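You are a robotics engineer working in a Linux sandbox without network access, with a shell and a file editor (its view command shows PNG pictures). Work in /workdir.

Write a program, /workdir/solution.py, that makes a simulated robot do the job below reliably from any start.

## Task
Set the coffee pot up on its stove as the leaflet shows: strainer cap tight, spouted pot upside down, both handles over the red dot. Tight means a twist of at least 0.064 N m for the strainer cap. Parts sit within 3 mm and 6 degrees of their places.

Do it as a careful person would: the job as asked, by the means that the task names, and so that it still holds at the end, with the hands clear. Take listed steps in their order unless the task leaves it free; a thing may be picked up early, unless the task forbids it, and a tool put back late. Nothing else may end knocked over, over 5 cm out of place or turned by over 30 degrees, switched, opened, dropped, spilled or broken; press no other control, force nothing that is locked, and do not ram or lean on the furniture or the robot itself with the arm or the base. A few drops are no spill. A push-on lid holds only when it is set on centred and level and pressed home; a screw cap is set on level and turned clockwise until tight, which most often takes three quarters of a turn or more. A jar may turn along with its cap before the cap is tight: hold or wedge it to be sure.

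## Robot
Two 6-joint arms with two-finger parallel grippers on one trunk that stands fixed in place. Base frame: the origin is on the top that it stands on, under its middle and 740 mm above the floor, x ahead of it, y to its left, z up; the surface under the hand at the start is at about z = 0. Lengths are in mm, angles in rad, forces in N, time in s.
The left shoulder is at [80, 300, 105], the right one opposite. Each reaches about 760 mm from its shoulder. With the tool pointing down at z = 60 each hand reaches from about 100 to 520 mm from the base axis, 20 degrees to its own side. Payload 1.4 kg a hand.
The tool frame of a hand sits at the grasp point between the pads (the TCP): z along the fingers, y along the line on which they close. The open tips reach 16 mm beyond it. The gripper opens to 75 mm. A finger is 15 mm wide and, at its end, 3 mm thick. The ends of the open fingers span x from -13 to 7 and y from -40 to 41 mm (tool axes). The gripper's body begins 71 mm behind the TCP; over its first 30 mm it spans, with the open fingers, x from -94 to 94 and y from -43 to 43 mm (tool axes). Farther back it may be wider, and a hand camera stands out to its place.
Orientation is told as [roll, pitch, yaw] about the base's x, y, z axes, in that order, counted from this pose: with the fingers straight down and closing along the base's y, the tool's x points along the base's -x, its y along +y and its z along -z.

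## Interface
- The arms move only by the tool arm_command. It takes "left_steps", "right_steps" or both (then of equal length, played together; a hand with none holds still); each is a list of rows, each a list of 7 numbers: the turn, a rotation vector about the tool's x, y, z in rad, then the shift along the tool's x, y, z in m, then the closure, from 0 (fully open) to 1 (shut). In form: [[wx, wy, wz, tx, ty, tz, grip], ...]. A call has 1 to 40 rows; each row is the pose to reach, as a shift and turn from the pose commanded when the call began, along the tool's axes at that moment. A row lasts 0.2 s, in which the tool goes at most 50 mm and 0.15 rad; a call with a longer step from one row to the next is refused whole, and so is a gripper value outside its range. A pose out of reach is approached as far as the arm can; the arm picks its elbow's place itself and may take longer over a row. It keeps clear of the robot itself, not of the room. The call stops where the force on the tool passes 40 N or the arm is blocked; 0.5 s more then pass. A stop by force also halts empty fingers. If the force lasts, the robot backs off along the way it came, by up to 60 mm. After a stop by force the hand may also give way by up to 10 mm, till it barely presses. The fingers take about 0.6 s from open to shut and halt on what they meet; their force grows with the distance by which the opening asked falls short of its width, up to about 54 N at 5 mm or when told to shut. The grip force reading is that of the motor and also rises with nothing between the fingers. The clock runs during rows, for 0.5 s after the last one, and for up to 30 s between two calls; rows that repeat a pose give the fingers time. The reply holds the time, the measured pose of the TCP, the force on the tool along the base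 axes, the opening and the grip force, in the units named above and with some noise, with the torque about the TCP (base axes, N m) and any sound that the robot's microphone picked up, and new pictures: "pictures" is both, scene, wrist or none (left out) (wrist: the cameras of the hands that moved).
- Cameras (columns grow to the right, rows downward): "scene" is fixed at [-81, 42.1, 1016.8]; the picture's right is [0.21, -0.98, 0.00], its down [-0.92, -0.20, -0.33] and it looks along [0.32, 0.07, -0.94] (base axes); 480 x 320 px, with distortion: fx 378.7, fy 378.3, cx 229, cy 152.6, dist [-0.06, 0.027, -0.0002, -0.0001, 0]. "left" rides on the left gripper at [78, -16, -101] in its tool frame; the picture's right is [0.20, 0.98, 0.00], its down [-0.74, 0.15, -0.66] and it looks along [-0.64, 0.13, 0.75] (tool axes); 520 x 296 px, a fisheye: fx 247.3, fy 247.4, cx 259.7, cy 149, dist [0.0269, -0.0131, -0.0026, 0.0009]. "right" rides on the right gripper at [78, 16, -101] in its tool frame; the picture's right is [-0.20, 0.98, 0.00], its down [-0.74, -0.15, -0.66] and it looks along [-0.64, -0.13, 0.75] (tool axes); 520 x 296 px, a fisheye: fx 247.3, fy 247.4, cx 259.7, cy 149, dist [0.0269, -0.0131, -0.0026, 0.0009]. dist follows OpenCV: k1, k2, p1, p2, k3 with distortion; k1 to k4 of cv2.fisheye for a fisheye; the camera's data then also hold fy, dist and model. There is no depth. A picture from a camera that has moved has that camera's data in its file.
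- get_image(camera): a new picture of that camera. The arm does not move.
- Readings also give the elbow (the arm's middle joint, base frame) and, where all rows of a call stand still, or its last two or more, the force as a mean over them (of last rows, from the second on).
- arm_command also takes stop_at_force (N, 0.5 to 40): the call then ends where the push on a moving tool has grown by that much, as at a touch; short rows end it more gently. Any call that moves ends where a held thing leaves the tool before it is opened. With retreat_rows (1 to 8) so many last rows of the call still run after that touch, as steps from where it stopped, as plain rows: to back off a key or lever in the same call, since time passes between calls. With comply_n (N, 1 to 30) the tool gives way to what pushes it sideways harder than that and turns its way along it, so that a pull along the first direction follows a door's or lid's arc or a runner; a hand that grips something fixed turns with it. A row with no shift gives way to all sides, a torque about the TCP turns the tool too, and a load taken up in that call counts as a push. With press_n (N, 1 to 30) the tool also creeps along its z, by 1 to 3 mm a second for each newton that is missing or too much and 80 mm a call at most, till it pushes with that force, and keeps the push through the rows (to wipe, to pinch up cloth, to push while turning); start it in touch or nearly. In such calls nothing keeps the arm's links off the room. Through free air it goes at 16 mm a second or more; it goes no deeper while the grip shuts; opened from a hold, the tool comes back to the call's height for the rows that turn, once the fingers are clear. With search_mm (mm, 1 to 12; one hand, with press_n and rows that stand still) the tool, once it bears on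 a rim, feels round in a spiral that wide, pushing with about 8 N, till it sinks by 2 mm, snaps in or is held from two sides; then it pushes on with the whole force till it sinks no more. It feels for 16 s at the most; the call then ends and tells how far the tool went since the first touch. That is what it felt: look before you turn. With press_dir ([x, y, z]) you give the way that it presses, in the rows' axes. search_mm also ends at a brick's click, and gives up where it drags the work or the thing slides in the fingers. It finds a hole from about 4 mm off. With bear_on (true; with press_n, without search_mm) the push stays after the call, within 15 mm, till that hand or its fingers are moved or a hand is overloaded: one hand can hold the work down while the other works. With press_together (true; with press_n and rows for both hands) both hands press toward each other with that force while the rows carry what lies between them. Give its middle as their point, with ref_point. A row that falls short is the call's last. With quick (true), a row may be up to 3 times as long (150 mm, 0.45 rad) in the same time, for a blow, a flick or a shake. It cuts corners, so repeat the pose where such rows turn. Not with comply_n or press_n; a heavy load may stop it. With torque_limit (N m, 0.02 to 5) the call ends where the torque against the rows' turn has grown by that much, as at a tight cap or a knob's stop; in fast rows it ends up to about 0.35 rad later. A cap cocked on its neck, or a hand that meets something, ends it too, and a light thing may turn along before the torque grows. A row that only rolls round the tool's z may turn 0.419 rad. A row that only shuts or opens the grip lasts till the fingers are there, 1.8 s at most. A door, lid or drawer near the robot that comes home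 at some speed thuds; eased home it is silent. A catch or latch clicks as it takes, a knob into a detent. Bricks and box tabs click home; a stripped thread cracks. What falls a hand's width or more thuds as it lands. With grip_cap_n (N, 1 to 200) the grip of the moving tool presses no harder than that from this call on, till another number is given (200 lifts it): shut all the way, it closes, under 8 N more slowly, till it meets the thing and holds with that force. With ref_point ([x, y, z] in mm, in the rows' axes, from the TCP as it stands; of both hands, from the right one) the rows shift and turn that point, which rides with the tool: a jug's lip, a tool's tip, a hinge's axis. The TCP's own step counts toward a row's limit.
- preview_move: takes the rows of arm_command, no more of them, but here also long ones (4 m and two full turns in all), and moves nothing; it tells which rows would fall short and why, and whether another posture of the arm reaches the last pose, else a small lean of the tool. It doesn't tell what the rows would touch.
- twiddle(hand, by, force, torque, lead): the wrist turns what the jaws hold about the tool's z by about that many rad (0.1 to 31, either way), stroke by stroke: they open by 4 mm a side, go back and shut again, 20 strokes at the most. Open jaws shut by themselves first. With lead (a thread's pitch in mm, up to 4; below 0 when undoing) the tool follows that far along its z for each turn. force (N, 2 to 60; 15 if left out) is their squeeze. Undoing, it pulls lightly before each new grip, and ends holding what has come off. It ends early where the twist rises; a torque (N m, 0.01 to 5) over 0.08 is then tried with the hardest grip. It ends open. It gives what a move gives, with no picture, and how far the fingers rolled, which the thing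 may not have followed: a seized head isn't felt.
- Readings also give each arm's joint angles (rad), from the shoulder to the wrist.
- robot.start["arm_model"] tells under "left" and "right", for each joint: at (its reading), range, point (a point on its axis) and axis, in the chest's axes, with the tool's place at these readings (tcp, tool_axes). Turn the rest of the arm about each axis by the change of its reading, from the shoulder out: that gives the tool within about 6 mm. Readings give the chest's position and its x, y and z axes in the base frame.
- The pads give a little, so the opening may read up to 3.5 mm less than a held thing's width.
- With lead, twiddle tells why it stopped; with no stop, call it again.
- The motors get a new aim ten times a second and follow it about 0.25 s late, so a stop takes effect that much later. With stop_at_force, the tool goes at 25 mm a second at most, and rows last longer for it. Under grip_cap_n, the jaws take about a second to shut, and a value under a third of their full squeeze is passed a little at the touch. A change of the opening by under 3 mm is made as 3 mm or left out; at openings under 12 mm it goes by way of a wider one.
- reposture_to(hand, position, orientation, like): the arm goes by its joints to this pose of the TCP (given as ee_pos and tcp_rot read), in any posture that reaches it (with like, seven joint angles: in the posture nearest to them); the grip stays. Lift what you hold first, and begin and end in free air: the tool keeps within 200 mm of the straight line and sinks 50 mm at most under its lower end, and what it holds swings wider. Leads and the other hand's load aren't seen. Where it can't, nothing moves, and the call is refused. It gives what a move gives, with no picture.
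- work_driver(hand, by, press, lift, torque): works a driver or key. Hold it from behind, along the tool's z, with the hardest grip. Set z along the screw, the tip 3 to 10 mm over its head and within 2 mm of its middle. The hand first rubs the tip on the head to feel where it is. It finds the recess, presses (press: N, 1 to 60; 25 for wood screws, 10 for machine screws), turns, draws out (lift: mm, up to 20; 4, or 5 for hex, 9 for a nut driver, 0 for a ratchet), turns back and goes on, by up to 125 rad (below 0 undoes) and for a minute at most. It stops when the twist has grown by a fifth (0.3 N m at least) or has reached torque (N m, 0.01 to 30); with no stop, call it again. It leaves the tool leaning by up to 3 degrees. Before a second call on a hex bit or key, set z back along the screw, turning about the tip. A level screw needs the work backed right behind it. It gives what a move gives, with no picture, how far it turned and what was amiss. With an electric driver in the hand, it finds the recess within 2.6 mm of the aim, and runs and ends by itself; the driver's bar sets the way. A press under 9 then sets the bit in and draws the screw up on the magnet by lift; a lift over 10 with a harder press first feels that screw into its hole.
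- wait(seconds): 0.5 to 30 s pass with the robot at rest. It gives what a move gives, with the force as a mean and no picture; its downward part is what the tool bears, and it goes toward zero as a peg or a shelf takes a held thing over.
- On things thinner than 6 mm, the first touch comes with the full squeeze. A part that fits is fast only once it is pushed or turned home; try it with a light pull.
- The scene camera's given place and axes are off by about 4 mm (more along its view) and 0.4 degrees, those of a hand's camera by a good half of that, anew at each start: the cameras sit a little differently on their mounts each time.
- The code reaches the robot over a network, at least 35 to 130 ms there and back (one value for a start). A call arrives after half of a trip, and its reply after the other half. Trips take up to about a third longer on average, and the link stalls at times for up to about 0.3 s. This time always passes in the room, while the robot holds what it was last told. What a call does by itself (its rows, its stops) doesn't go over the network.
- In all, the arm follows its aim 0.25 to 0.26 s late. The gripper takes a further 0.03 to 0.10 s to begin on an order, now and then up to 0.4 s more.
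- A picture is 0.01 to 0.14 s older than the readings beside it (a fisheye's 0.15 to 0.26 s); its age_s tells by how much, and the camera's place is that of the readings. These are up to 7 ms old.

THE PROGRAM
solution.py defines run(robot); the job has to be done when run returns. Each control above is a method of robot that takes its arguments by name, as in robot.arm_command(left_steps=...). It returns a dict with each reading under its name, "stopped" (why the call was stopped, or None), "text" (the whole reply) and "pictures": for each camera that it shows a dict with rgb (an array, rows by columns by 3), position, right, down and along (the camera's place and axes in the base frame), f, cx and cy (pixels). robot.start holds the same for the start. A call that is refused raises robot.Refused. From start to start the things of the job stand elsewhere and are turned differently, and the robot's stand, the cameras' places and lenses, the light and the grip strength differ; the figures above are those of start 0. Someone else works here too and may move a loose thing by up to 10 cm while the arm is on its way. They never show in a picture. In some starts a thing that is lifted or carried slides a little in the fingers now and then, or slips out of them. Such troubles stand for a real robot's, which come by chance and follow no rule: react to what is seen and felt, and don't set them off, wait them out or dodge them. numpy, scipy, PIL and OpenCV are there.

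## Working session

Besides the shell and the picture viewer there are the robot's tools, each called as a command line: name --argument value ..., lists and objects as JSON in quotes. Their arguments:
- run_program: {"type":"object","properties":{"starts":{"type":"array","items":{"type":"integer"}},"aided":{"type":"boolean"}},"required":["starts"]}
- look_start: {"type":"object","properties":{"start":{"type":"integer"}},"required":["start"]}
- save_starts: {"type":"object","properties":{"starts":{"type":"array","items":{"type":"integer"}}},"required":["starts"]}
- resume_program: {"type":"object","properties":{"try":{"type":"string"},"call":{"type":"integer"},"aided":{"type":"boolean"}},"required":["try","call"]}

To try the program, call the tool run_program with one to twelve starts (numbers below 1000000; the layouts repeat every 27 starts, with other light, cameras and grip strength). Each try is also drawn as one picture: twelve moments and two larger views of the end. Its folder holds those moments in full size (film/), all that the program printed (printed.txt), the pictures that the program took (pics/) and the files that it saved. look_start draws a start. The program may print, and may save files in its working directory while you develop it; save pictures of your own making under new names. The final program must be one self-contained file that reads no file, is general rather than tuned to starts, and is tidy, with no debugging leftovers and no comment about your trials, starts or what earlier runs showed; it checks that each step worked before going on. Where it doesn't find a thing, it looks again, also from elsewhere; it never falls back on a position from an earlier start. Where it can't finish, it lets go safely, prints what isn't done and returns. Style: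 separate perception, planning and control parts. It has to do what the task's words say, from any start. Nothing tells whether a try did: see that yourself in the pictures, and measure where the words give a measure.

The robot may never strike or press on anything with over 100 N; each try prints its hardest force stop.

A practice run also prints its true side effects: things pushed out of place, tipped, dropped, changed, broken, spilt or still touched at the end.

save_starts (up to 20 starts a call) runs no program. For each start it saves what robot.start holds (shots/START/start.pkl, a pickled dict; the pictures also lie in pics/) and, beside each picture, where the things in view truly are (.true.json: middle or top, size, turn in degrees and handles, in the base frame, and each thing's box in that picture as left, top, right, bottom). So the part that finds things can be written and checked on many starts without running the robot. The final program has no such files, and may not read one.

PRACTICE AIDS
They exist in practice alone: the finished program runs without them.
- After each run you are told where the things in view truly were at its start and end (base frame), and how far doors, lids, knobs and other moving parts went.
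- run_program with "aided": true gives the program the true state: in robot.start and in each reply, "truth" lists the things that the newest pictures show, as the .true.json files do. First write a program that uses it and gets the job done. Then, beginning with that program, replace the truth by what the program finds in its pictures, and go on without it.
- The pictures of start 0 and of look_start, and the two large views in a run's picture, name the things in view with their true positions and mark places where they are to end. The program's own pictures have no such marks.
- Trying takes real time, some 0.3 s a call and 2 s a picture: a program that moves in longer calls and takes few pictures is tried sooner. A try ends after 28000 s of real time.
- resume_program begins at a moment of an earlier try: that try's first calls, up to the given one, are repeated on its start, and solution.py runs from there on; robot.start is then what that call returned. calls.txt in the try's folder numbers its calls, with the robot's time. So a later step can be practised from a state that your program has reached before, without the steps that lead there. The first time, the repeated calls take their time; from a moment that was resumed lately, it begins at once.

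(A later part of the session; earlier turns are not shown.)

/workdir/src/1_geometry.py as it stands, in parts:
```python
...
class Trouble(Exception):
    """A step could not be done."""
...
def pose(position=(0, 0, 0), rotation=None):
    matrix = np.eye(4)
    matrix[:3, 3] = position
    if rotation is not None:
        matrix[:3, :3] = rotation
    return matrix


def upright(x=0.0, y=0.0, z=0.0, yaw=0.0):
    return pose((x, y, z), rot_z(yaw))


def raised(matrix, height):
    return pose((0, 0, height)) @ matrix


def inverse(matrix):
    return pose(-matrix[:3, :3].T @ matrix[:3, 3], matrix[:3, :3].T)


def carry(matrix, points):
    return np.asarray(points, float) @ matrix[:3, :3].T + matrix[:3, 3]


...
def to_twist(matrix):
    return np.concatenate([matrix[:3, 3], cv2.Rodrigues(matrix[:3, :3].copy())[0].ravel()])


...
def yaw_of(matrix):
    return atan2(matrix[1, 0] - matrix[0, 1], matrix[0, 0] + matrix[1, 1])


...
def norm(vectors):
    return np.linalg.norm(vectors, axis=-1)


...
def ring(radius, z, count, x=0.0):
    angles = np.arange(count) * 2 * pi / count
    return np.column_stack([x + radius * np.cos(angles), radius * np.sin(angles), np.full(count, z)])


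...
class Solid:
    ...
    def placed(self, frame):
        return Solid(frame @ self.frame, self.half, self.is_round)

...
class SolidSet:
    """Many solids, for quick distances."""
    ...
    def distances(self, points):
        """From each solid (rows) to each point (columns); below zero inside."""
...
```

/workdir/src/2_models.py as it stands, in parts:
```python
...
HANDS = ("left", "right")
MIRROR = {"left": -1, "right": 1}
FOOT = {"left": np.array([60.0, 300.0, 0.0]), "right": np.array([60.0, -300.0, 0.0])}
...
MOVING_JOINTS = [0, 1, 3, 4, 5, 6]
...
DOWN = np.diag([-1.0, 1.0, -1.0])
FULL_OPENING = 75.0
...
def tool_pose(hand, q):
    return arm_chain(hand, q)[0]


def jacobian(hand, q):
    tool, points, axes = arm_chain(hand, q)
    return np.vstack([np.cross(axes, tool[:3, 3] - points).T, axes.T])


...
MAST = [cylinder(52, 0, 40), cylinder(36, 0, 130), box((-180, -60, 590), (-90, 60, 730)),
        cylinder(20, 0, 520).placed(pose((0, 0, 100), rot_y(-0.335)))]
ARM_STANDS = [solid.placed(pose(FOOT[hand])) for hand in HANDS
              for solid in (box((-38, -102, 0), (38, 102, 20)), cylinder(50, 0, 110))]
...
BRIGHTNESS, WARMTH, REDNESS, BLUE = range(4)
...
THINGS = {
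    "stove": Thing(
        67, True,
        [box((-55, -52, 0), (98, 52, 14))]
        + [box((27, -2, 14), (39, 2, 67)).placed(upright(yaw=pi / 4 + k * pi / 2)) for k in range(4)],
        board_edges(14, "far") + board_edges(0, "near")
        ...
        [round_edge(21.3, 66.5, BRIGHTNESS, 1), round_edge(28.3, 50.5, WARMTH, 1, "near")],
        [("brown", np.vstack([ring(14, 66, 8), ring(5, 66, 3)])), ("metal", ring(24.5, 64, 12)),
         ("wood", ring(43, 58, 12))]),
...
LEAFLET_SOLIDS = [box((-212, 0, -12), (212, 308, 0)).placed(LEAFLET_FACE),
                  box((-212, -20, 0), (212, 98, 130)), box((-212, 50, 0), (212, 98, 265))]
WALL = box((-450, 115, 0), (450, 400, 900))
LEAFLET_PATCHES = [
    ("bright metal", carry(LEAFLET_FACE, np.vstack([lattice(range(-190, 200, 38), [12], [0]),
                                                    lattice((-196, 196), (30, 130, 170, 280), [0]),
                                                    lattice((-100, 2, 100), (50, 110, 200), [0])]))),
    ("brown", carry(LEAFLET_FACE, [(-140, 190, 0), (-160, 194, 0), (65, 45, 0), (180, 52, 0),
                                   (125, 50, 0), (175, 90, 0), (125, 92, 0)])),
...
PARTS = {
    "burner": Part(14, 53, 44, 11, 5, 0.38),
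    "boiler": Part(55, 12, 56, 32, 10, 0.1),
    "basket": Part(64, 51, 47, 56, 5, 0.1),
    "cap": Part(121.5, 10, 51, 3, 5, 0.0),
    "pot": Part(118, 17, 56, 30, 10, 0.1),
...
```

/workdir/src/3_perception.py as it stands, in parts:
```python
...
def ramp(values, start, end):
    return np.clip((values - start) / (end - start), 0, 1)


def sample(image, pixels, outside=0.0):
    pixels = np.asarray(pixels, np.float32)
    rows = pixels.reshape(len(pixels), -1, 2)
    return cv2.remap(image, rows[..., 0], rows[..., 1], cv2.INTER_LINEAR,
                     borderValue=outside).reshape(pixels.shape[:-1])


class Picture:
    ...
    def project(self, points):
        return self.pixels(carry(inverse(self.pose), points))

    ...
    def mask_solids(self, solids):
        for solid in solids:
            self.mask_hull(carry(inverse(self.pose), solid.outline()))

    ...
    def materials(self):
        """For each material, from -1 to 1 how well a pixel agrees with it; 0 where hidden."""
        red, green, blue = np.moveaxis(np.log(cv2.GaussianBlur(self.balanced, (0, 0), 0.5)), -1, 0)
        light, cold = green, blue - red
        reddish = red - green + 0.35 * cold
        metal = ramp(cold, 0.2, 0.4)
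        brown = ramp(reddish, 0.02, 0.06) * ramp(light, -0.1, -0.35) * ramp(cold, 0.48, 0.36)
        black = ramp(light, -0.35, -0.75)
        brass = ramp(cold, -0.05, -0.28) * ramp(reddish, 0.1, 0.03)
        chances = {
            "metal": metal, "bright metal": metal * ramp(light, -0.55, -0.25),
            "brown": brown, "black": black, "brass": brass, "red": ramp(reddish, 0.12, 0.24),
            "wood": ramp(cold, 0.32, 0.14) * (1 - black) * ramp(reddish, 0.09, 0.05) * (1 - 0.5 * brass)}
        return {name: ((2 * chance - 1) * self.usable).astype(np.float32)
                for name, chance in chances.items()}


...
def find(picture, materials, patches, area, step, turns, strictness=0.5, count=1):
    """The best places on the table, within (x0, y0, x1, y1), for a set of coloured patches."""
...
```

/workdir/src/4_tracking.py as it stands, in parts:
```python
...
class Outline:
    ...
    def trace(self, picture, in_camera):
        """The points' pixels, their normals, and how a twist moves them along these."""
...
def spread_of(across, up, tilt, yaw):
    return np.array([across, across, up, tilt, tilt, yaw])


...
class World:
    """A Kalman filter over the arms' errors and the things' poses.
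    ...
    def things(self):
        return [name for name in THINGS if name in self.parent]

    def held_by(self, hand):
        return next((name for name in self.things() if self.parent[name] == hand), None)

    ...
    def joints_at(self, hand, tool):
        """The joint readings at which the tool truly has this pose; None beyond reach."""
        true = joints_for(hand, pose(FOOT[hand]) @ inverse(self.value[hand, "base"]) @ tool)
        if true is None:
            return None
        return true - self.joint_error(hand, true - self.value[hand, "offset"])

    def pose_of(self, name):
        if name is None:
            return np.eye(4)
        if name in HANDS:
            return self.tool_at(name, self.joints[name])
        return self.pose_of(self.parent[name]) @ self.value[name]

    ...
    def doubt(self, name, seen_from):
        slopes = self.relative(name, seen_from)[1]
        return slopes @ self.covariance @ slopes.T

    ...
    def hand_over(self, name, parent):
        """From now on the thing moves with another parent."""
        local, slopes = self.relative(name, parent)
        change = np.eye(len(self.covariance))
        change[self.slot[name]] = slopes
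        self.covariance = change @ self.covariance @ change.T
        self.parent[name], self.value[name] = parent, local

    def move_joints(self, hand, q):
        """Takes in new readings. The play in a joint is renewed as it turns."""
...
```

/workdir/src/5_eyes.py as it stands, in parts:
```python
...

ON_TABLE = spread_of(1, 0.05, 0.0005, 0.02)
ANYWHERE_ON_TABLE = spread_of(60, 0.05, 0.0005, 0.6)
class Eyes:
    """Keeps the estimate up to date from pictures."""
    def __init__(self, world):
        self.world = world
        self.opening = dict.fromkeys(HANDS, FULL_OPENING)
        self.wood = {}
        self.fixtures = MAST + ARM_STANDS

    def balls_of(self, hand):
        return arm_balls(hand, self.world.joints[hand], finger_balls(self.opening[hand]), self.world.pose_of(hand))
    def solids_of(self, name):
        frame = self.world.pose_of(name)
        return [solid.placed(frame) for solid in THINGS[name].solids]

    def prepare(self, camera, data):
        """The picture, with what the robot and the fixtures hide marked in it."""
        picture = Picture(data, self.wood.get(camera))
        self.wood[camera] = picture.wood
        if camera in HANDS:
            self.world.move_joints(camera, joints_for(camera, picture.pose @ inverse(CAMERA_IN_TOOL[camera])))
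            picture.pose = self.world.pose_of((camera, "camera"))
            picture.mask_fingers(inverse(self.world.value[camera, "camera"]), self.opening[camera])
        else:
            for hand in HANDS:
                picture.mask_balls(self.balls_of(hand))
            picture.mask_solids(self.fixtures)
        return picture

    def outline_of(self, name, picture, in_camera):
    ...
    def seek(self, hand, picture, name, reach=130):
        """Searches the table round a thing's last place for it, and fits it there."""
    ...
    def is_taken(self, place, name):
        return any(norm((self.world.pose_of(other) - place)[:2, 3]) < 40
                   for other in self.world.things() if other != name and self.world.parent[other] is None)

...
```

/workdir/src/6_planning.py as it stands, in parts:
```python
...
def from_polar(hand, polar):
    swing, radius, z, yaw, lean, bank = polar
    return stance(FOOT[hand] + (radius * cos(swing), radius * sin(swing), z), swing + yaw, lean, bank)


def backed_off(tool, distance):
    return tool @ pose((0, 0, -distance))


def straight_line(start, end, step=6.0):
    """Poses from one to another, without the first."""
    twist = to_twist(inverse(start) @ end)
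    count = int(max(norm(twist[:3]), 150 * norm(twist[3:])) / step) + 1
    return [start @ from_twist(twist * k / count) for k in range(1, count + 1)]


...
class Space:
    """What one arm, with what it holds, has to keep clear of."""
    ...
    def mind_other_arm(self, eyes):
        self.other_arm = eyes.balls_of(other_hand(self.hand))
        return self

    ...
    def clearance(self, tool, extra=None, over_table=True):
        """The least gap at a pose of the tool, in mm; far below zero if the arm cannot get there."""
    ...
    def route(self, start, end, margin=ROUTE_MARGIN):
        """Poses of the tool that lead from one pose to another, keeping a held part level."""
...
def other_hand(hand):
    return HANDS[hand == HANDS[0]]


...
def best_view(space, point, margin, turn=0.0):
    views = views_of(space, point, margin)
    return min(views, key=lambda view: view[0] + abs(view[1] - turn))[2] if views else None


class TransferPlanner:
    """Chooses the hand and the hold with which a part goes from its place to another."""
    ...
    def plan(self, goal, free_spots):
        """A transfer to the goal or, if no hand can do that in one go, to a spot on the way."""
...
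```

View /workdir/v/a.png

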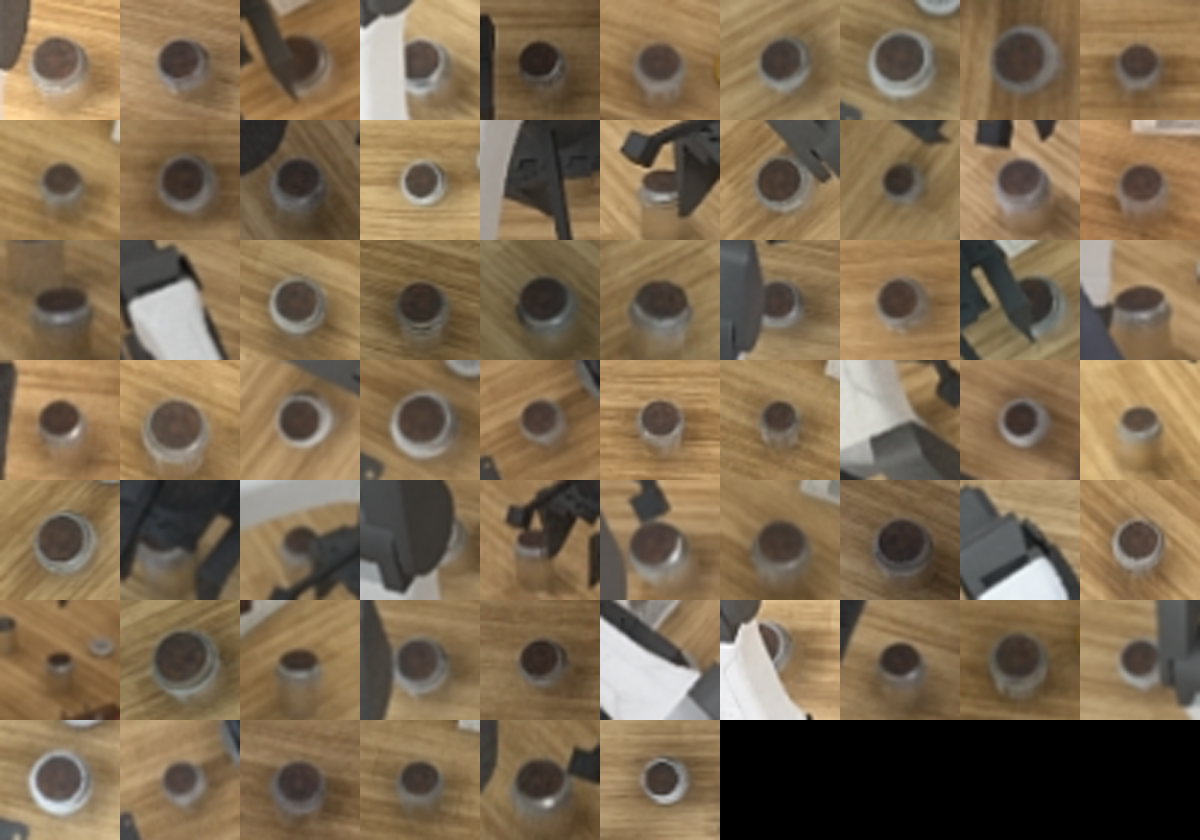

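```bash
cd /workdir && python3 - <<'EOF'
p='src/2_models.py'; s=open(p).read()
s=s.replace('''("metal", ring(24.5, 64, 12)),''','''("thin metal", ring(24.5, 64, 12)),''')
open(p,'w').write(s)
p='src/3_perception.py'; s=open(p).read()
s=s.replace('''"metal": metal, "bright metal"''','''"metal": metal, "thin metal": ramp(cold, 0.04, 0.2), "bright metal"''')
open(p,'w').write(s)
p='src/5_eyes.py'; s=open(p).read()
s=s.replace('''        self.fixtures = MAST + ARM_STANDS

''','''        self.leaflet = None
        self.mistakes = []

    @property
    def fixtures(self):
        beside = [] if self.leaflet is None else [solid.placed(self.leaflet) for solid in LEAFLET_SOLIDS + [WALL]]
        return MAST + ARM_STANDS + beside

''')
s=s.replace('''            picture.mask_solids(self.fixtures)
        return picture
''','''            picture.mask_solids(MAST + ARM_STANDS)
        return picture

    def find_leaflet(self, picture):
        found = find(picture, picture.materials(), LEAFLET_PATCHES, (-500, -1000, 1000, 1000), 12, 90, 0.2)[0]
        if found.score > 0.2:
            self.leaflet = upright(found.x, found.y, 0, found.yaw)

    def scan(self, picture, doubt):
        """Searches the whole table for the things that are not known yet."""
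        if self.leaflet is not None:
            picture.mask_solids([solid.placed(self.leaflet) for solid in LEAFLET_SOLIDS])
        materials, fixtures = picture.materials(), SolidSet(self.fixtures)
        for name in [name for name in SEARCH_ORDER if name not in self.world.things()]:
            kinds = CANS if name in CANS else [name]
            finds = [found for kind in kinds for found in find(
                picture, materials, THINGS[kind].patches, TABLE_AREA, 4, 48 if THINGS[kind].has_yaw else 1, count=5)]
            for found in sorted(finds, reverse=True):
                place = upright(found.x, found.y, 0, found.yaw)
                is_mistake = any(other in kinds and norm(spot - place[:2, 3]) < 30 for other, spot in self.mistakes)
                if (found.score > SEARCH_ORDER[name] and not is_mistake and not self.is_taken(place, name)
                        and fixtures.distances(np.array([[found.x, found.y, 15]])).min() > 10):
                    self.world.put(name, None, place, spread_of(doubt, 0.05, 0.0005, 0.12))
                    break

    def forget(self, name):
        self.mistakes.append((name, self.world.pose_of(name)[:2, 3]))
        del self.world.parent[name]

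    def unevenness(self, picture, name):
        """How mottled a can's top is: the boiler is open there, the pot shows its flat bottom."""
        points = np.vstack([ring(radius, 60, radius) for radius in range(3, 25, 3)])
        pixels = picture.project(carry(self.world.pose_of(name), points))
        is_shown = sample(picture.usable, pixels) > 0.99
        light = np.log(sample(cv2.GaussianBlur(picture.channels[BLUE], (0, 0), 1), pixels, 1.0))[is_shown]
        x, y, _ = points[is_shown].T
        terms = np.column_stack([x ** 0, x, y, x * x, x * y, y * y])
        return np.abs(light - terms @ np.linalg.lstsq(terms, light, rcond=None)[0]).mean()
''')
s=s.replace('''ON_TABLE = ''','''CANS = ("boiler", "pot")
TABLE_AREA = (-200, -860, 760, 860)
SEARCH_ORDER = {"stove": 0.48, "burner": 0.28, "boiler": 0.45, "pot": 0.45, "basket": 0.4, "cap": 0.38}
ON_TABLE = ''',1)
s=s.replace('''        return any(norm((self.world.pose_of(other) - place)[:2, 3]) < 40
                   for other in self.world.things() if other != name and self.world.parent[other] is None)''','''        """Whether another thing is known to be there."""
        solids = [solid for other in self.world.things() if other != name and self.world.parent[other] is None
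                  for solid in self.solids_of(other)]
        return bool(solids) and SolidSet(solids).distances(carry(place, [(0, 0, 10)])).min() < 12''')
open(p,'w').write(s)
EOF
cat > src/7_control.py <<'EOF'
# ======================================================================================
# Control
# ======================================================================================

# The most that a row moves: the TCP in mm, the tool and any joint in rad.
BRISK, CARRYING, GENTLE = (38, 0.125, 0.16), (22, 0.08, 0.11), (5, 0.04, 0.04)
JOINT_STIFFNESS = np.array([80.0, 80.0, 80.0, 10.0, 10.0, 10.0])
MAX_ROWS = 40


class Lag:
    """How far each joint stays behind its command: by a bias, and by friction against its way."""

    def __init__(self):
        self.values = np.column_stack([[0, 0, 0.004, 0, 0, 0], [0.005, 0.008, 0.012, 0.011, 0.005, 0.007]])
        self.covariances = np.tile(np.diag([0.004, 0.003]) ** 2, (6, 1, 1))

    def expected(self, ways):
        return self.values[:, 0] - ways * self.values[:, 1]

    def loosen(self, bias, friction=0.0):
        self.covariances += np.diag([bias, friction]) ** 2

    def learn(self, ways, lags):
        for j in np.nonzero(ways)[0]:
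            row = np.array([1.0, -ways[j]])
            shared = self.covariances[j] @ row
            gain = shared / (row @ shared + 0.0007 ** 2)
            self.values[j] += gain * np.clip(lags[j] - row @ self.values[j], -0.01, 0.01)
            self.covariances[j] -= np.outer(gain, shared)
        self.values[:, 1] = self.values[:, 1].clip(0.001, 0.03)


class Arm:
    """Drives one arm, so that its tool truly gets where it is sent."""

    def __init__(self, robot, eyes, hand):
        self.robot, self.eyes, self.world, self.hand = robot, eyes, eyes.world, hand
        self.lag = Lag()
        self.commanded = None
        self.closure = 0.0
        self.take(robot.start)

    @property
    def joints(self):
        return self.world.joints[self.hand]

    @property
    def tool(self):
        return self.world.pose_of(self.hand)

    @property
    def opening(self):
        return self.eyes.opening[self.hand]

    def take(self, reply):
        """Takes in the readings; the TCP's position is finer than the joint angles."""
        q = np.array(reply[f"{self.hand}_joint angles"], float)[MOVING_JOINTS]
        miss = reply[f"{self.hand}_ee_pos"] - tool_pose(self.hand, q)[:3, 3]
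        self.world.move_joints(self.hand, q + np.linalg.pinv(jacobian(self.hand, q)[:3]) @ miss)
        self.eyes.opening[self.hand] = float(reply[f"{self.hand}_gripper_width"])
        self.reply = reply

    def anchor(self):
        """Commands the pose that the arm has, so that its command is known."""
        self.commanded = tool_pose(self.hand, self.joints - self.lag.expected(0))
        angles = Rotation.from_matrix(self.commanded[:3, :3] @ DOWN).as_euler("xyz")
        self.take(self.robot.reposture_to(hand=self.hand, position=self.commanded[:3, 3].tolist(),
                                          orientation=angles.tolist()))

    def play(self, commands, closures=None, **options):
        """Sends joint commands as rows."""
        tools = [tool_pose(self.hand, q) for q in commands]
        closures = [self.closure] * len(tools) if closures is None else closures
        twists = [to_twist(inverse(self.commanded) @ tool) for tool in tools]
        rows = [[*map(float, twist[3:]), *map(float, twist[:3] / 1000), float(closure)]
                for twist, closure in zip(twists, closures)]
        self.take(self.robot.arm_command(**{f"{self.hand}_steps": rows}, **options))
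        self.commanded, self.closure = tools[-1], closures[-1]
        if self.reply["stopped"]:
            raise Trouble(f"the {self.hand} arm was stopped: {self.reply['stopped']}")

    def timed(self, waypoints, speed):
        """Splits joint waypoints into runs of rows, each with a soft start and end."""
        tools = [tool_pose(self.hand, q) for q in waypoints]
        twists = np.array([to_twist(inverse(a) @ b) for a, b in zip(tools, tools[1:])])
        steps = np.column_stack([norm(twists[:, :3]), norm(twists[:, 3:]), np.abs(np.diff(waypoints, axis=0)).max(1)])
        clock = np.concatenate([[0], np.cumsum((steps / speed).max(1) + 1e-6)])
        runs = int(max(clock[-1] / (MAX_ROWS - 8), norm(twists[:, 3:]).sum() / 2.8)) + 1
        length = clock[-1] / runs
        count = next(n for n in range(1, MAX_ROWS) if self.paces(n).sum() >= length)
        times = np.cumsum(self.paces(count)) * length / self.paces(count).sum()
        return [np.column_stack([np.interp(run * length + times, clock, joint) for joint in waypoints.T])
                for run in range(runs)]

    @staticmethod
    def paces(count):
        return np.minimum(np.minimum(np.arange(1, count + 1), np.arange(count, 0, -1)) / 3, 1)

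    def follow(self, tools, speed, is_free=True, push=0.0, look=False):
        """Goes through true poses of the tool. Each joint's command leads by its lag, then slackens."""
        waypoints = [self.world.joints_at(self.hand, tool) for tool in tools]
        if any(q is None for q in waypoints):
            raise Trouble(f"a pose is out of the {self.hand} arm's reach")
        runs = self.timed(np.array([self.joints, *waypoints]), speed)
        for run in runs:
            start, commands, ways = self.joints, [], np.zeros(6)
            turning_point = start.copy()
            for q in run:
                has_moved = (np.abs(q - turning_point) > 0.0004) | ((q - turning_point) * ways > 0)
                ways = np.where(has_moved, np.sign(q - turning_point), ways)
                turning_point = np.where(has_moved, q, turning_point)
                commands.append(q - self.lag.expected(ways) + self.push_offsets(q, push))
            slack = run[-1] - self.lag.expected(0)
            self.play(commands + [commands[-1], commands[-1], slack],
                      **({"pictures": "wrist"} if look and run is runs[-1] else {}))
            if is_free:
                self.lag.loosen(min(0.0004 + 0.004 * norm(run[-1] - start), 0.003), 0.0004)
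                self.lag.learn(ways, self.joints - commands[-1])

    def push_offsets(self, q, push):
        """The joint offsets that press the tool down with a force."""
        return -push * jacobian(self.hand, q)[2] / 1000 / JOINT_STIFFNESS

    def go(self, tool, speed=GENTLE, **options):
        self.follow(straight_line(self.tool, tool), speed, **options)

    def set_opening(self, opening, rows=3, **options):
        closures = np.linspace(self.closure, 1 - np.clip(opening / FULL_OPENING, 0, 1), rows + 1)[1:].tolist()
        self.play([self.joints - self.lag.expected(0)] * (rows + 2), closures + closures[-1:] * 2, **options)
        self.lag.loosen(0.002)

    def picture(self):
        """The hand's newest picture."""
        pictures = self.reply.get("pictures") or self.robot.get_image(camera=self.hand)["pictures"]
        self.reply = {}
        return self.eyes.prepare(self.hand, pictures[self.hand])


EOF
cat > src/8_job.py <<'EOF'
# ======================================================================================
# The job
# ======================================================================================

class Job:
    def __init__(self, robot):
        self.robot = robot
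        self.world = World()
        self.eyes = Eyes(self.world)
        self.arms = {hand: Arm(robot, self.eyes, hand) for hand in HANDS}
        self.checked = set()

    # --- getting about

    def space(self, hand, **options):
        return Space(self.eyes, hand, **options).mind_other_arm(self.eyes)

    def travel(self, hand, tool, margin=ROUTE_MARGIN, look=False):
        arm = self.arms[hand]
        speed = CARRYING if self.world.held_by(hand) else BRISK
        arm.follow(self.space(hand).route(arm.tool, tool, margin), speed, look=look)

    def park(self, hand, swing=0.5):
        """Draws an arm up and back, out of the other one's way."""
        space, arm = self.space(hand), self.arms[hand]
        poses = [from_polar(hand, (-MIRROR[hand] * turn, radius, 235, 0, 0.35, 0))
                 for turn in swing + np.array([0, -0.4, 0.4, -0.8, -1.2]) for radius in (215, 185)]
        tool = max(poses, key=lambda tool: min(space.clearance(tool), 40))
        if norm(to_twist(inverse(arm.tool) @ tool)) > 30:
            self.travel(hand, tool, 25)

    # --- looking

    def scan_scene(self, data=None):
        picture = self.eyes.prepare("scene", data or self.robot.get_image(camera="scene")["pictures"]["scene"])
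        if self.eyes.leaflet is None:
            self.eyes.find_leaflet(picture)
        self.eyes.scan(picture, 8)

    def look(self, hand, *first):
        """Takes a picture and fits what it shows. Returns the picture and which things were found."""
        picture, seen = self.arms[hand].picture(), set()
        for name in dict.fromkeys([*first, *self.world.things()]):
            is_sure = np.trace(self.world.doubt(name, (hand, "camera"))[:3, :3]) < 8 ** 2
            is_loose = name in first and self.world.parent[name] is None
            if ((is_sure or name in first and not is_loose) and (name in first or name in self.checked)
                    and self.eyes.follow(hand, picture, name) or is_loose and self.eyes.seek(hand, picture, name)):
                seen.add(name)
        return picture, seen

    def view(self, hand, name, turn=0.0, margin=25):
        """Goes to look at a thing from close by. Returns the picture if it was found."""
        point = carry(self.world.pose_of(name), (0, 0, THINGS[name].height / 2))
        tool = best_view(self.space(hand), point, margin, turn)
        if tool is None:
            return None
        self.travel(hand, tool, margin, look=True)
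        picture, seen = self.look(hand, name)
        return picture if name in seen else None

    def nearest_hand(self, name):
        return min(HANDS, key=lambda hand: norm(self.world.pose_of(name)[:3, 3] - FOOT[hand]))

    def survey(self):
        """Finds all things, sees each from close by, and so learns the arms' errors."""
        self.scan_scene(self.robot.start["pictures"]["scene"])
        for hand in HANDS:
            self.arms[hand].anchor()
            self.park(hand)
        self.scan_scene()
        mottle = {}
        for hand in HANDS:
            for turn in (0, 1.2, -1.2):
                if self.view(hand, "stove", turn, 35):
                    self.checked.add("stove")
            for name in self.world.things():
                if name != "stove" and self.nearest_hand(name) == hand:
                    picture = self.view(hand, name)
                    if picture:
                        self.checked.add(name)
                        if name in CANS:
                            mottle[name] = self.eyes.unevenness(picture, name)
            self.park(hand)
        print("mottle", mottle, self.checked)
        if mottle["pot"] > mottle["boiler"]:
            places = [self.world.pose_of(name) for name in CANS]
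            for name, place in zip(CANS, places[::-1]):
                self.world.put(name, None, place, spread_of(2, 0.05, 0.0005, 0.2))

    # --- handling

    def seat_of(self, name):
        return self.world.pose_of("stove") @ pose((0, 0, PARTS[name].seat))

    def pick(self, name, hand, hold):
        arm, world, part = self.arms[hand], self.world, PARTS[name]
        hold_yaw = yaw_of(world.pose_of(name)) 

        def grasp():
            place = world.pose_of(name)
            return upright(*place[:2, 3], 0, yaw_of(place) if THINGS[name].has_yaw else hold_yaw) @ hold

        self.travel(hand, backed_off(grasp(), TransferPlanner.HOVER), look=True)
        if name not in self.look(hand, name)[1]:
            raise Trouble(f"the {name} is not where it was")
        arm.go(backed_off(grasp(), THINGS[name].height - part.tip_height + 12), CARRYING, look=True)
        self.look(hand, name)
        arm.go(grasp(), look=True)
        self.look(hand, name)
        arm.go(grasp())
        world.hand_over(name, hand)
        arm.set_opening(part.width + 6, 2)
        arm.set_opening(part.width - 10, 4, pictures="wrist")
        world.loosen(name, spread_of(1.5, 0.5, 0.015, 0.03))
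        self.look(hand, name)
        arm.go(raised(arm.tool, TransferPlanner.LIFT), look=True)
        world.loosen(name, spread_of(0.5, 0.5, 0.015, 0.01))
        self.look(hand, name)

    def put_on(self, name, hand, goal):
        arm, world, part = self.arms[hand], self.world, PARTS[name]
        turn = inverse(self.seat_of(name)) @ goal

        def tool_at(height):
            return raised(self.seat_of(name), height) @ turn @ inverse(world.value[name])

        self.travel(hand, tool_at(part.entry + 14), look=True)
        world.loosen(name, spread_of(0.5, 0.5, 0.015, 0.01))
        self.look(hand, "stove", name)
        heights = [part.entry + 8, part.entry + 4, part.entry + 2, *np.linspace(part.entry - 4, 0, int(part.entry / 15) + 2)]
        for height in heights:
            arm.go(tool_at(height), look=True, is_free=height > part.entry)
            self.look(hand, "stove", name)
            print(name, "height %.1f" % height, "miss", to_twist(inverse(self.seat_of(name) @ turn) @ world.pose_of(name)).round(3))
        world.hand_over(name, "stove")
        arm.set_opening(part.width + 6, 4)
        world.loosen(name, spread_of(0.7, 1.5, 0.015, 0.02))
        arm.go(raised(arm.tool, max(part.entry - 10, 0) * (name == "burner") + THINGS[name].height - part.tip_height + 12))
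        arm.set_opening(FULL_OPENING, 1, pictures="wrist")
        self.look(hand, "stove", name)

    def run(self):
        self.survey()
        for name in PARTS:
            checkpoint(self, name)
            transfer, is_direct = TransferPlanner(self.eyes, name).plan(self.seat_of(name), lambda: [])
            self.park(other_hand(transfer.hand))
            self.pick(name, transfer.hand, transfer.hold)
            checkpoint(self, name + " held")
            self.put_on(name, transfer.hand, transfer.goal)
        for hand in HANDS:
            self.park(hand)


def run(robot):
    try:
        Job(robot).run()
    except Trouble as trouble:
        print("Not done:", trouble)
EOF
cat > dev_tail.py <<'EOF'


# ---------------------------------------------------------------- development harness
import pickle as _pk, traceback as _tb, copy as _cp, sys as _sys
np.set_printoptions(precision=2, suppress=True, linewidth=200)
_LOG = []; _S = {'n': 0, 'truth': {}}
def _truth(t):
    n = t['name'].split()[-1]; a = np.radians(t['yaw']); o = {'boiler': -30, 'pot': -14.5, 'stove': -21.5}.get(n, 0)
    return n, np.array([t['centre'][0] + o * cos(a), t['centre'][1] + o * sin(a), t['foot_top_z'][0], t['yaw'], t['tilt']])
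def _where():
    f = _sys._getframe(2); out = []
    while f:
        if isinstance(f.f_locals.get('self'), Job): out.append(f.f_code.co_name)
        f = f.f_back
    return '<'.join(out[:3])
class _Robot:
    def __init__(s, r): s.r = r; s.start = r.start; s.Refused = r.Refused
    def __getattr__(s, name):
        def call(**k):
            o = getattr(s.r, name)(**k); _S['n'] += 1
            e = {'n': _S['n'], 'call': name, 'args': k, 'where': _where(), 'reply': {a: b for a, b in o.items() if a not in ('pictures', 'arm_model')}}
            if o.get('pictures'):
                e['pics'] = {c: {**p, 'rgb': cv2.imencode('.png', np.asarray(p['rgb']))[1].tobytes()} for c, p in o['pictures'].items()}
            if 'job' in _S: e['cmd'] = {h: a.commanded for h, a in _S['job'].arms.items()}
            _LOG.append(e)
            if o.get('truth'): _S['truth'] = dict(_truth(t) for t in o['truth'] if 'foot_top_z' in t)
            txt = o.get('text', '')
            snd = [l for l in txt.splitlines() if 'sound' in l.lower() or 'heard' in l.lower()]
            if o.get('stopped') or snd: print('#%d' % _S['n'], 'STOP/SOUND', o.get('stopped'), snd)
            return o
        return call
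def _state(job):
    return _cp.deepcopy({'world': job.world.__dict__, 'eyes': {k: v for k, v in job.eyes.__dict__.items() if k != 'world'},
        'arms': {h: {**{k: v for k, v in a.__dict__.items() if k not in ('robot', 'eyes', 'world', 'lag', 'reply')}, 'lag': a.lag.__dict__} for h, a in job.arms.items()},
        'job': {k: v for k, v in job.__dict__.items() if k not in ('robot', 'world', 'eyes', 'arms')}})
def checkpoint(job, label, **more):
    print('#%d checkpoint' % _S['n'], label); _LOG.append({'n': _S['n'], 'call': 'checkpoint', 'label': label, 'state': _state(job), 'more': more})
def restore(job, path, n):
    e = [e for e in _pk.load(open(path, 'rb')) if e['call'] == 'checkpoint' and e['n'] == n][-1]; st = e['state']; _S['n'] = n
    job.world.__dict__.update(st['world']); job.eyes.__dict__.update(st['eyes']); job.__dict__.update(st['job'])
    for h, a in job.arms.items(): a.lag.__dict__.update(st['arms'][h].pop('lag')); a.__dict__.update(st['arms'][h]); a.reply = {}
    return e
_fit0, _look0, _init0, _follow0 = Eyes.fit, Job.look, Job.__init__, Arm.follow
def _fit(s, name, *a, **k):
    f = _fit0(s, name, *a, **k)
    if f: _S.setdefault('fits', []).append('%s s%.2f n%d x%.0f' % (name[:3], f.support, f.count, f.surprise))
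    return f
def _look(s, hand, *first, **k):
    _S['fits'] = []; w = s.world
    before = _cp.deepcopy({k_: v for k_, v in w.__dict__.items()})
    r = _look0(s, hand, *first, **k)
    _LOG.append({'n': _S['n'], 'call': 'look', 'hand': hand, 'first': first, 'before': before, 'after': _cp.deepcopy({k_: v for k_, v in w.__dict__.items() if k_ != 'covariance'}), 'opening': dict(s.eyes.opening), 'leaflet': s.eyes.leaflet})
    print('#%d look %s %s |' % (_S['n'], hand[0], ','.join(first)), ' | '.join(_S['fits']), '| miss', set(first) - r[1] or '')
    return r
def _init(s, robot): _init0(s, robot); _S['job'] = s
def _follow(s, tools, *a, **k):
    q = s.world.joints_at(s.hand, tools[-1]); r = _follow0(s, tools, *a, **k)
    if _VERBOSE: print('#%d   move %s' % (_S['n'], s.hand[0]), 'to', tools[-1][:3, 3].round(0), 'err', (s.tool[:3, 3] - tools[-1][:3, 3]).round(1), 'dq', ((s.joints - q) * 1000).round(0), 'w%.1f' % s.opening)
    return r
Eyes.fit, Job.look, Job.__init__, Arm.follow = _fit, _look, _init, _follow
_VERBOSE = True
_run0 = run
def run(robot):
    try: (globals().get('experiment') or _run0)(_Robot(robot))
    except Exception: print(_tb.format_exc())
    finally: _pk.dump(_LOG, open('log.pkl', 'wb'))
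EOF
cat > build.sh <<'EOF'
#!/bin/bash
# ./build.sh final | dev [experiment.py]
cd /workdir
if [ "$1" = final ]; then cat src/[0-9]_*.py | grep -v '^ *checkpoint(' > solution.py
else cat src/[0-9]_*.py dev_tail.py $2 > solution.py; fi
python3 -c "import ast;ast.parse(open('solution.py').read())" && wc -l solution.py
EOF
chmod +x build.sh; ./build.sh dev
```

```text
1572 solution.py
```

run_program --starts '[1]' --aided true

```text
start 1: the program ran to its end; ended at 297 s after 110 calls; force stops 0; side effects: none; picture: runs/010_start1/film.png
truly, at the start (base frame, mm): spirit stove middle [143.0, 92.0, 34.0], turned 98.0 degrees; brass burner middle [341.0, -121.0, 12.0], turned -50.0 degrees; water boiler middle [291.0, 65.0, 30.0], turned 70.0 degrees; coffee basket middle [266.0, 242.0, 34.0], turned 114.0 degrees; spouted pot middle [171.0, -64.0, 30.0], turned 165.0 degrees; strainer cap middle [442.0, 293.0, 6.0], turned -19.0 degrees; leaflet middle [612.0, 154.0, 133.0], turned -87.0 degrees
truly, at the end (base frame, mm): spirit stove middle [143.0, 92.0, 34.0], turned 98.0 degrees; brass burner middle [146.0, 72.0, 28.0], turned 34.0 degrees; water boiler middle [144.0, 101.0, 86.0], turned 95.0 degrees; coffee basket middle [146.0, 71.0, 100.0], turned 49.0 degrees; spouted pot middle [143.0, 85.0, 149.0], turned 99.0 degrees; strainer cap middle [-6.0, -128.0, 6.0], turned -102.0 degrees
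2. -3. -1.] w74.9
#92 look l pot | pot s0.93 n70 x4 | sto s0.90 n50 x2 | bas s0.35 n17 x4 | cap s0.00 n43 x0 | miss 
#93   move l to [180. -60.  86.] err [-0.4  0.3  1. ] dq [ 2. -2. -1.  1.  2.  2.] w74.9
#93 look l pot | pot s0.92 n73 x9 | sto s0.94 n48 x0 | boi s0.38 n13 x11 | miss 
#94   move l to [195. -64.  47.] err [1.1 0.4 1.1] dq [-2.  2. -7.  5.  3.  1.] w74.9
#94 look l pot | pot s0.72 n67 x6 | sto s0.84 n43 x3 | bur s0.08 n12 x1 | miss 
#95   move l to [195. -63.  47.] err [ 0.8 -0.1 -1.3] dq [-2.  6. -4.  2. -1. -2.] w74.9
#97 look l pot | pot s0.96 n46 x1 | sto s0.88 n43 x1 | bur s0.00 n12 x0 | miss 
#98   move l to [196. -64.  71.] err [-0.6  2.5 -6. ] dq [ 0.  9. 10. -5.  0. -2.] w55.1
#98 look l pot | pot s1.00 n47 x0 | sto s0.93 n41 x3 | miss 
#98 checkpoint pot held
#100   move l to [153.  76. 195.] err [ 0.5 -0.2  2.2] dq [-2.  1. -9.  0. -7. -8.] w55.1
#100 look l stove,pot | pot s0.92 n48 x0 | miss {'stove'}
#101   move l to [153.  76. 189.] err [-0.7  1.9  0.6] dq [ -1. -11.   7.  -0.  -0.  -0.] w55.1
#101 look l stove,pot | pot s0.98 n48 x0 | miss {'stove'}
pot height 25.0 miss [ 1.92  0.47 25.67 -0.    0.01  0.  ]
#102   move l to [153.  76. 185.] err [ 0.1 -0.6 -1.3] dq [ 1.  7. -1.  1. -1. -1.] w55.1
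#102 look l stove,pot | sto s0.88 n16 x0 | pot s0.96 n49 x1 | miss 
pot height 21.0 miss [-0.46  0.35 19.24  0.   -0.01  0.  ]
#103   move l to [153.  77. 183.] err [-0.7 -0.1 -0.1] dq [ 4.  2. -2.  2.  3.  3.] w55.1
#103 look l stove,pot | sto s0.88 n16 x0 | pot s1.00 n49 x0 | miss 
pot height 19.0 miss [ 0.06  0.74 18.7  -0.   -0.    0.  ]
#104   move l to [153.  77. 177.] err [-0.1  0.6  0.7] dq [-1.  0. -3.  4.  0.  4.] w55.1
#104 look l stove,pot | sto s0.76 n17 x0 | pot s0.96 n49 x0 | miss 
pot height 13.0 miss [ 0.2   0.36 13.66  0.    0.    0.01]
#105   move l to [153.  77. 171.] err [0.1 0.8 0.3] dq [-2. -5.  3. -1.  0.  2.] w55.1
#105 look l stove,pot | sto s0.72 n18 x1 | pot s0.90 n49 x0 | miss 
pot height 6.5 miss [ 0.77 -0.14  6.7   0.    0.    0.01]
#106   move l to [153.  77. 165.] err [-0.7 -1.5  4.7] dq [  7.  -4. -13.   5.   5.   7.] w55.1
#106 look l stove,pot | sto s0.88 n17 x0 | pot s0.92 n49 x0 | bas s0.38 n13 x1 | miss 
pot height 0.0 miss [-2.18  0.64  4.55 -0.01  0.01  0.  ]
#108   move l to [152.  75. 211.] err [-0.2  0.2  2.1] dq [ 0. -8.  0. -4.  2.  5.] w62.4
#109 look l stove,pot | pot s0.88 n64 x9 | miss {'stove'}
#110   move l to [249. 403. 235.] err [-1.9 -1.1  0.6] dq [-1. -4. -0.  4. -3. -3.] w74.9
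```

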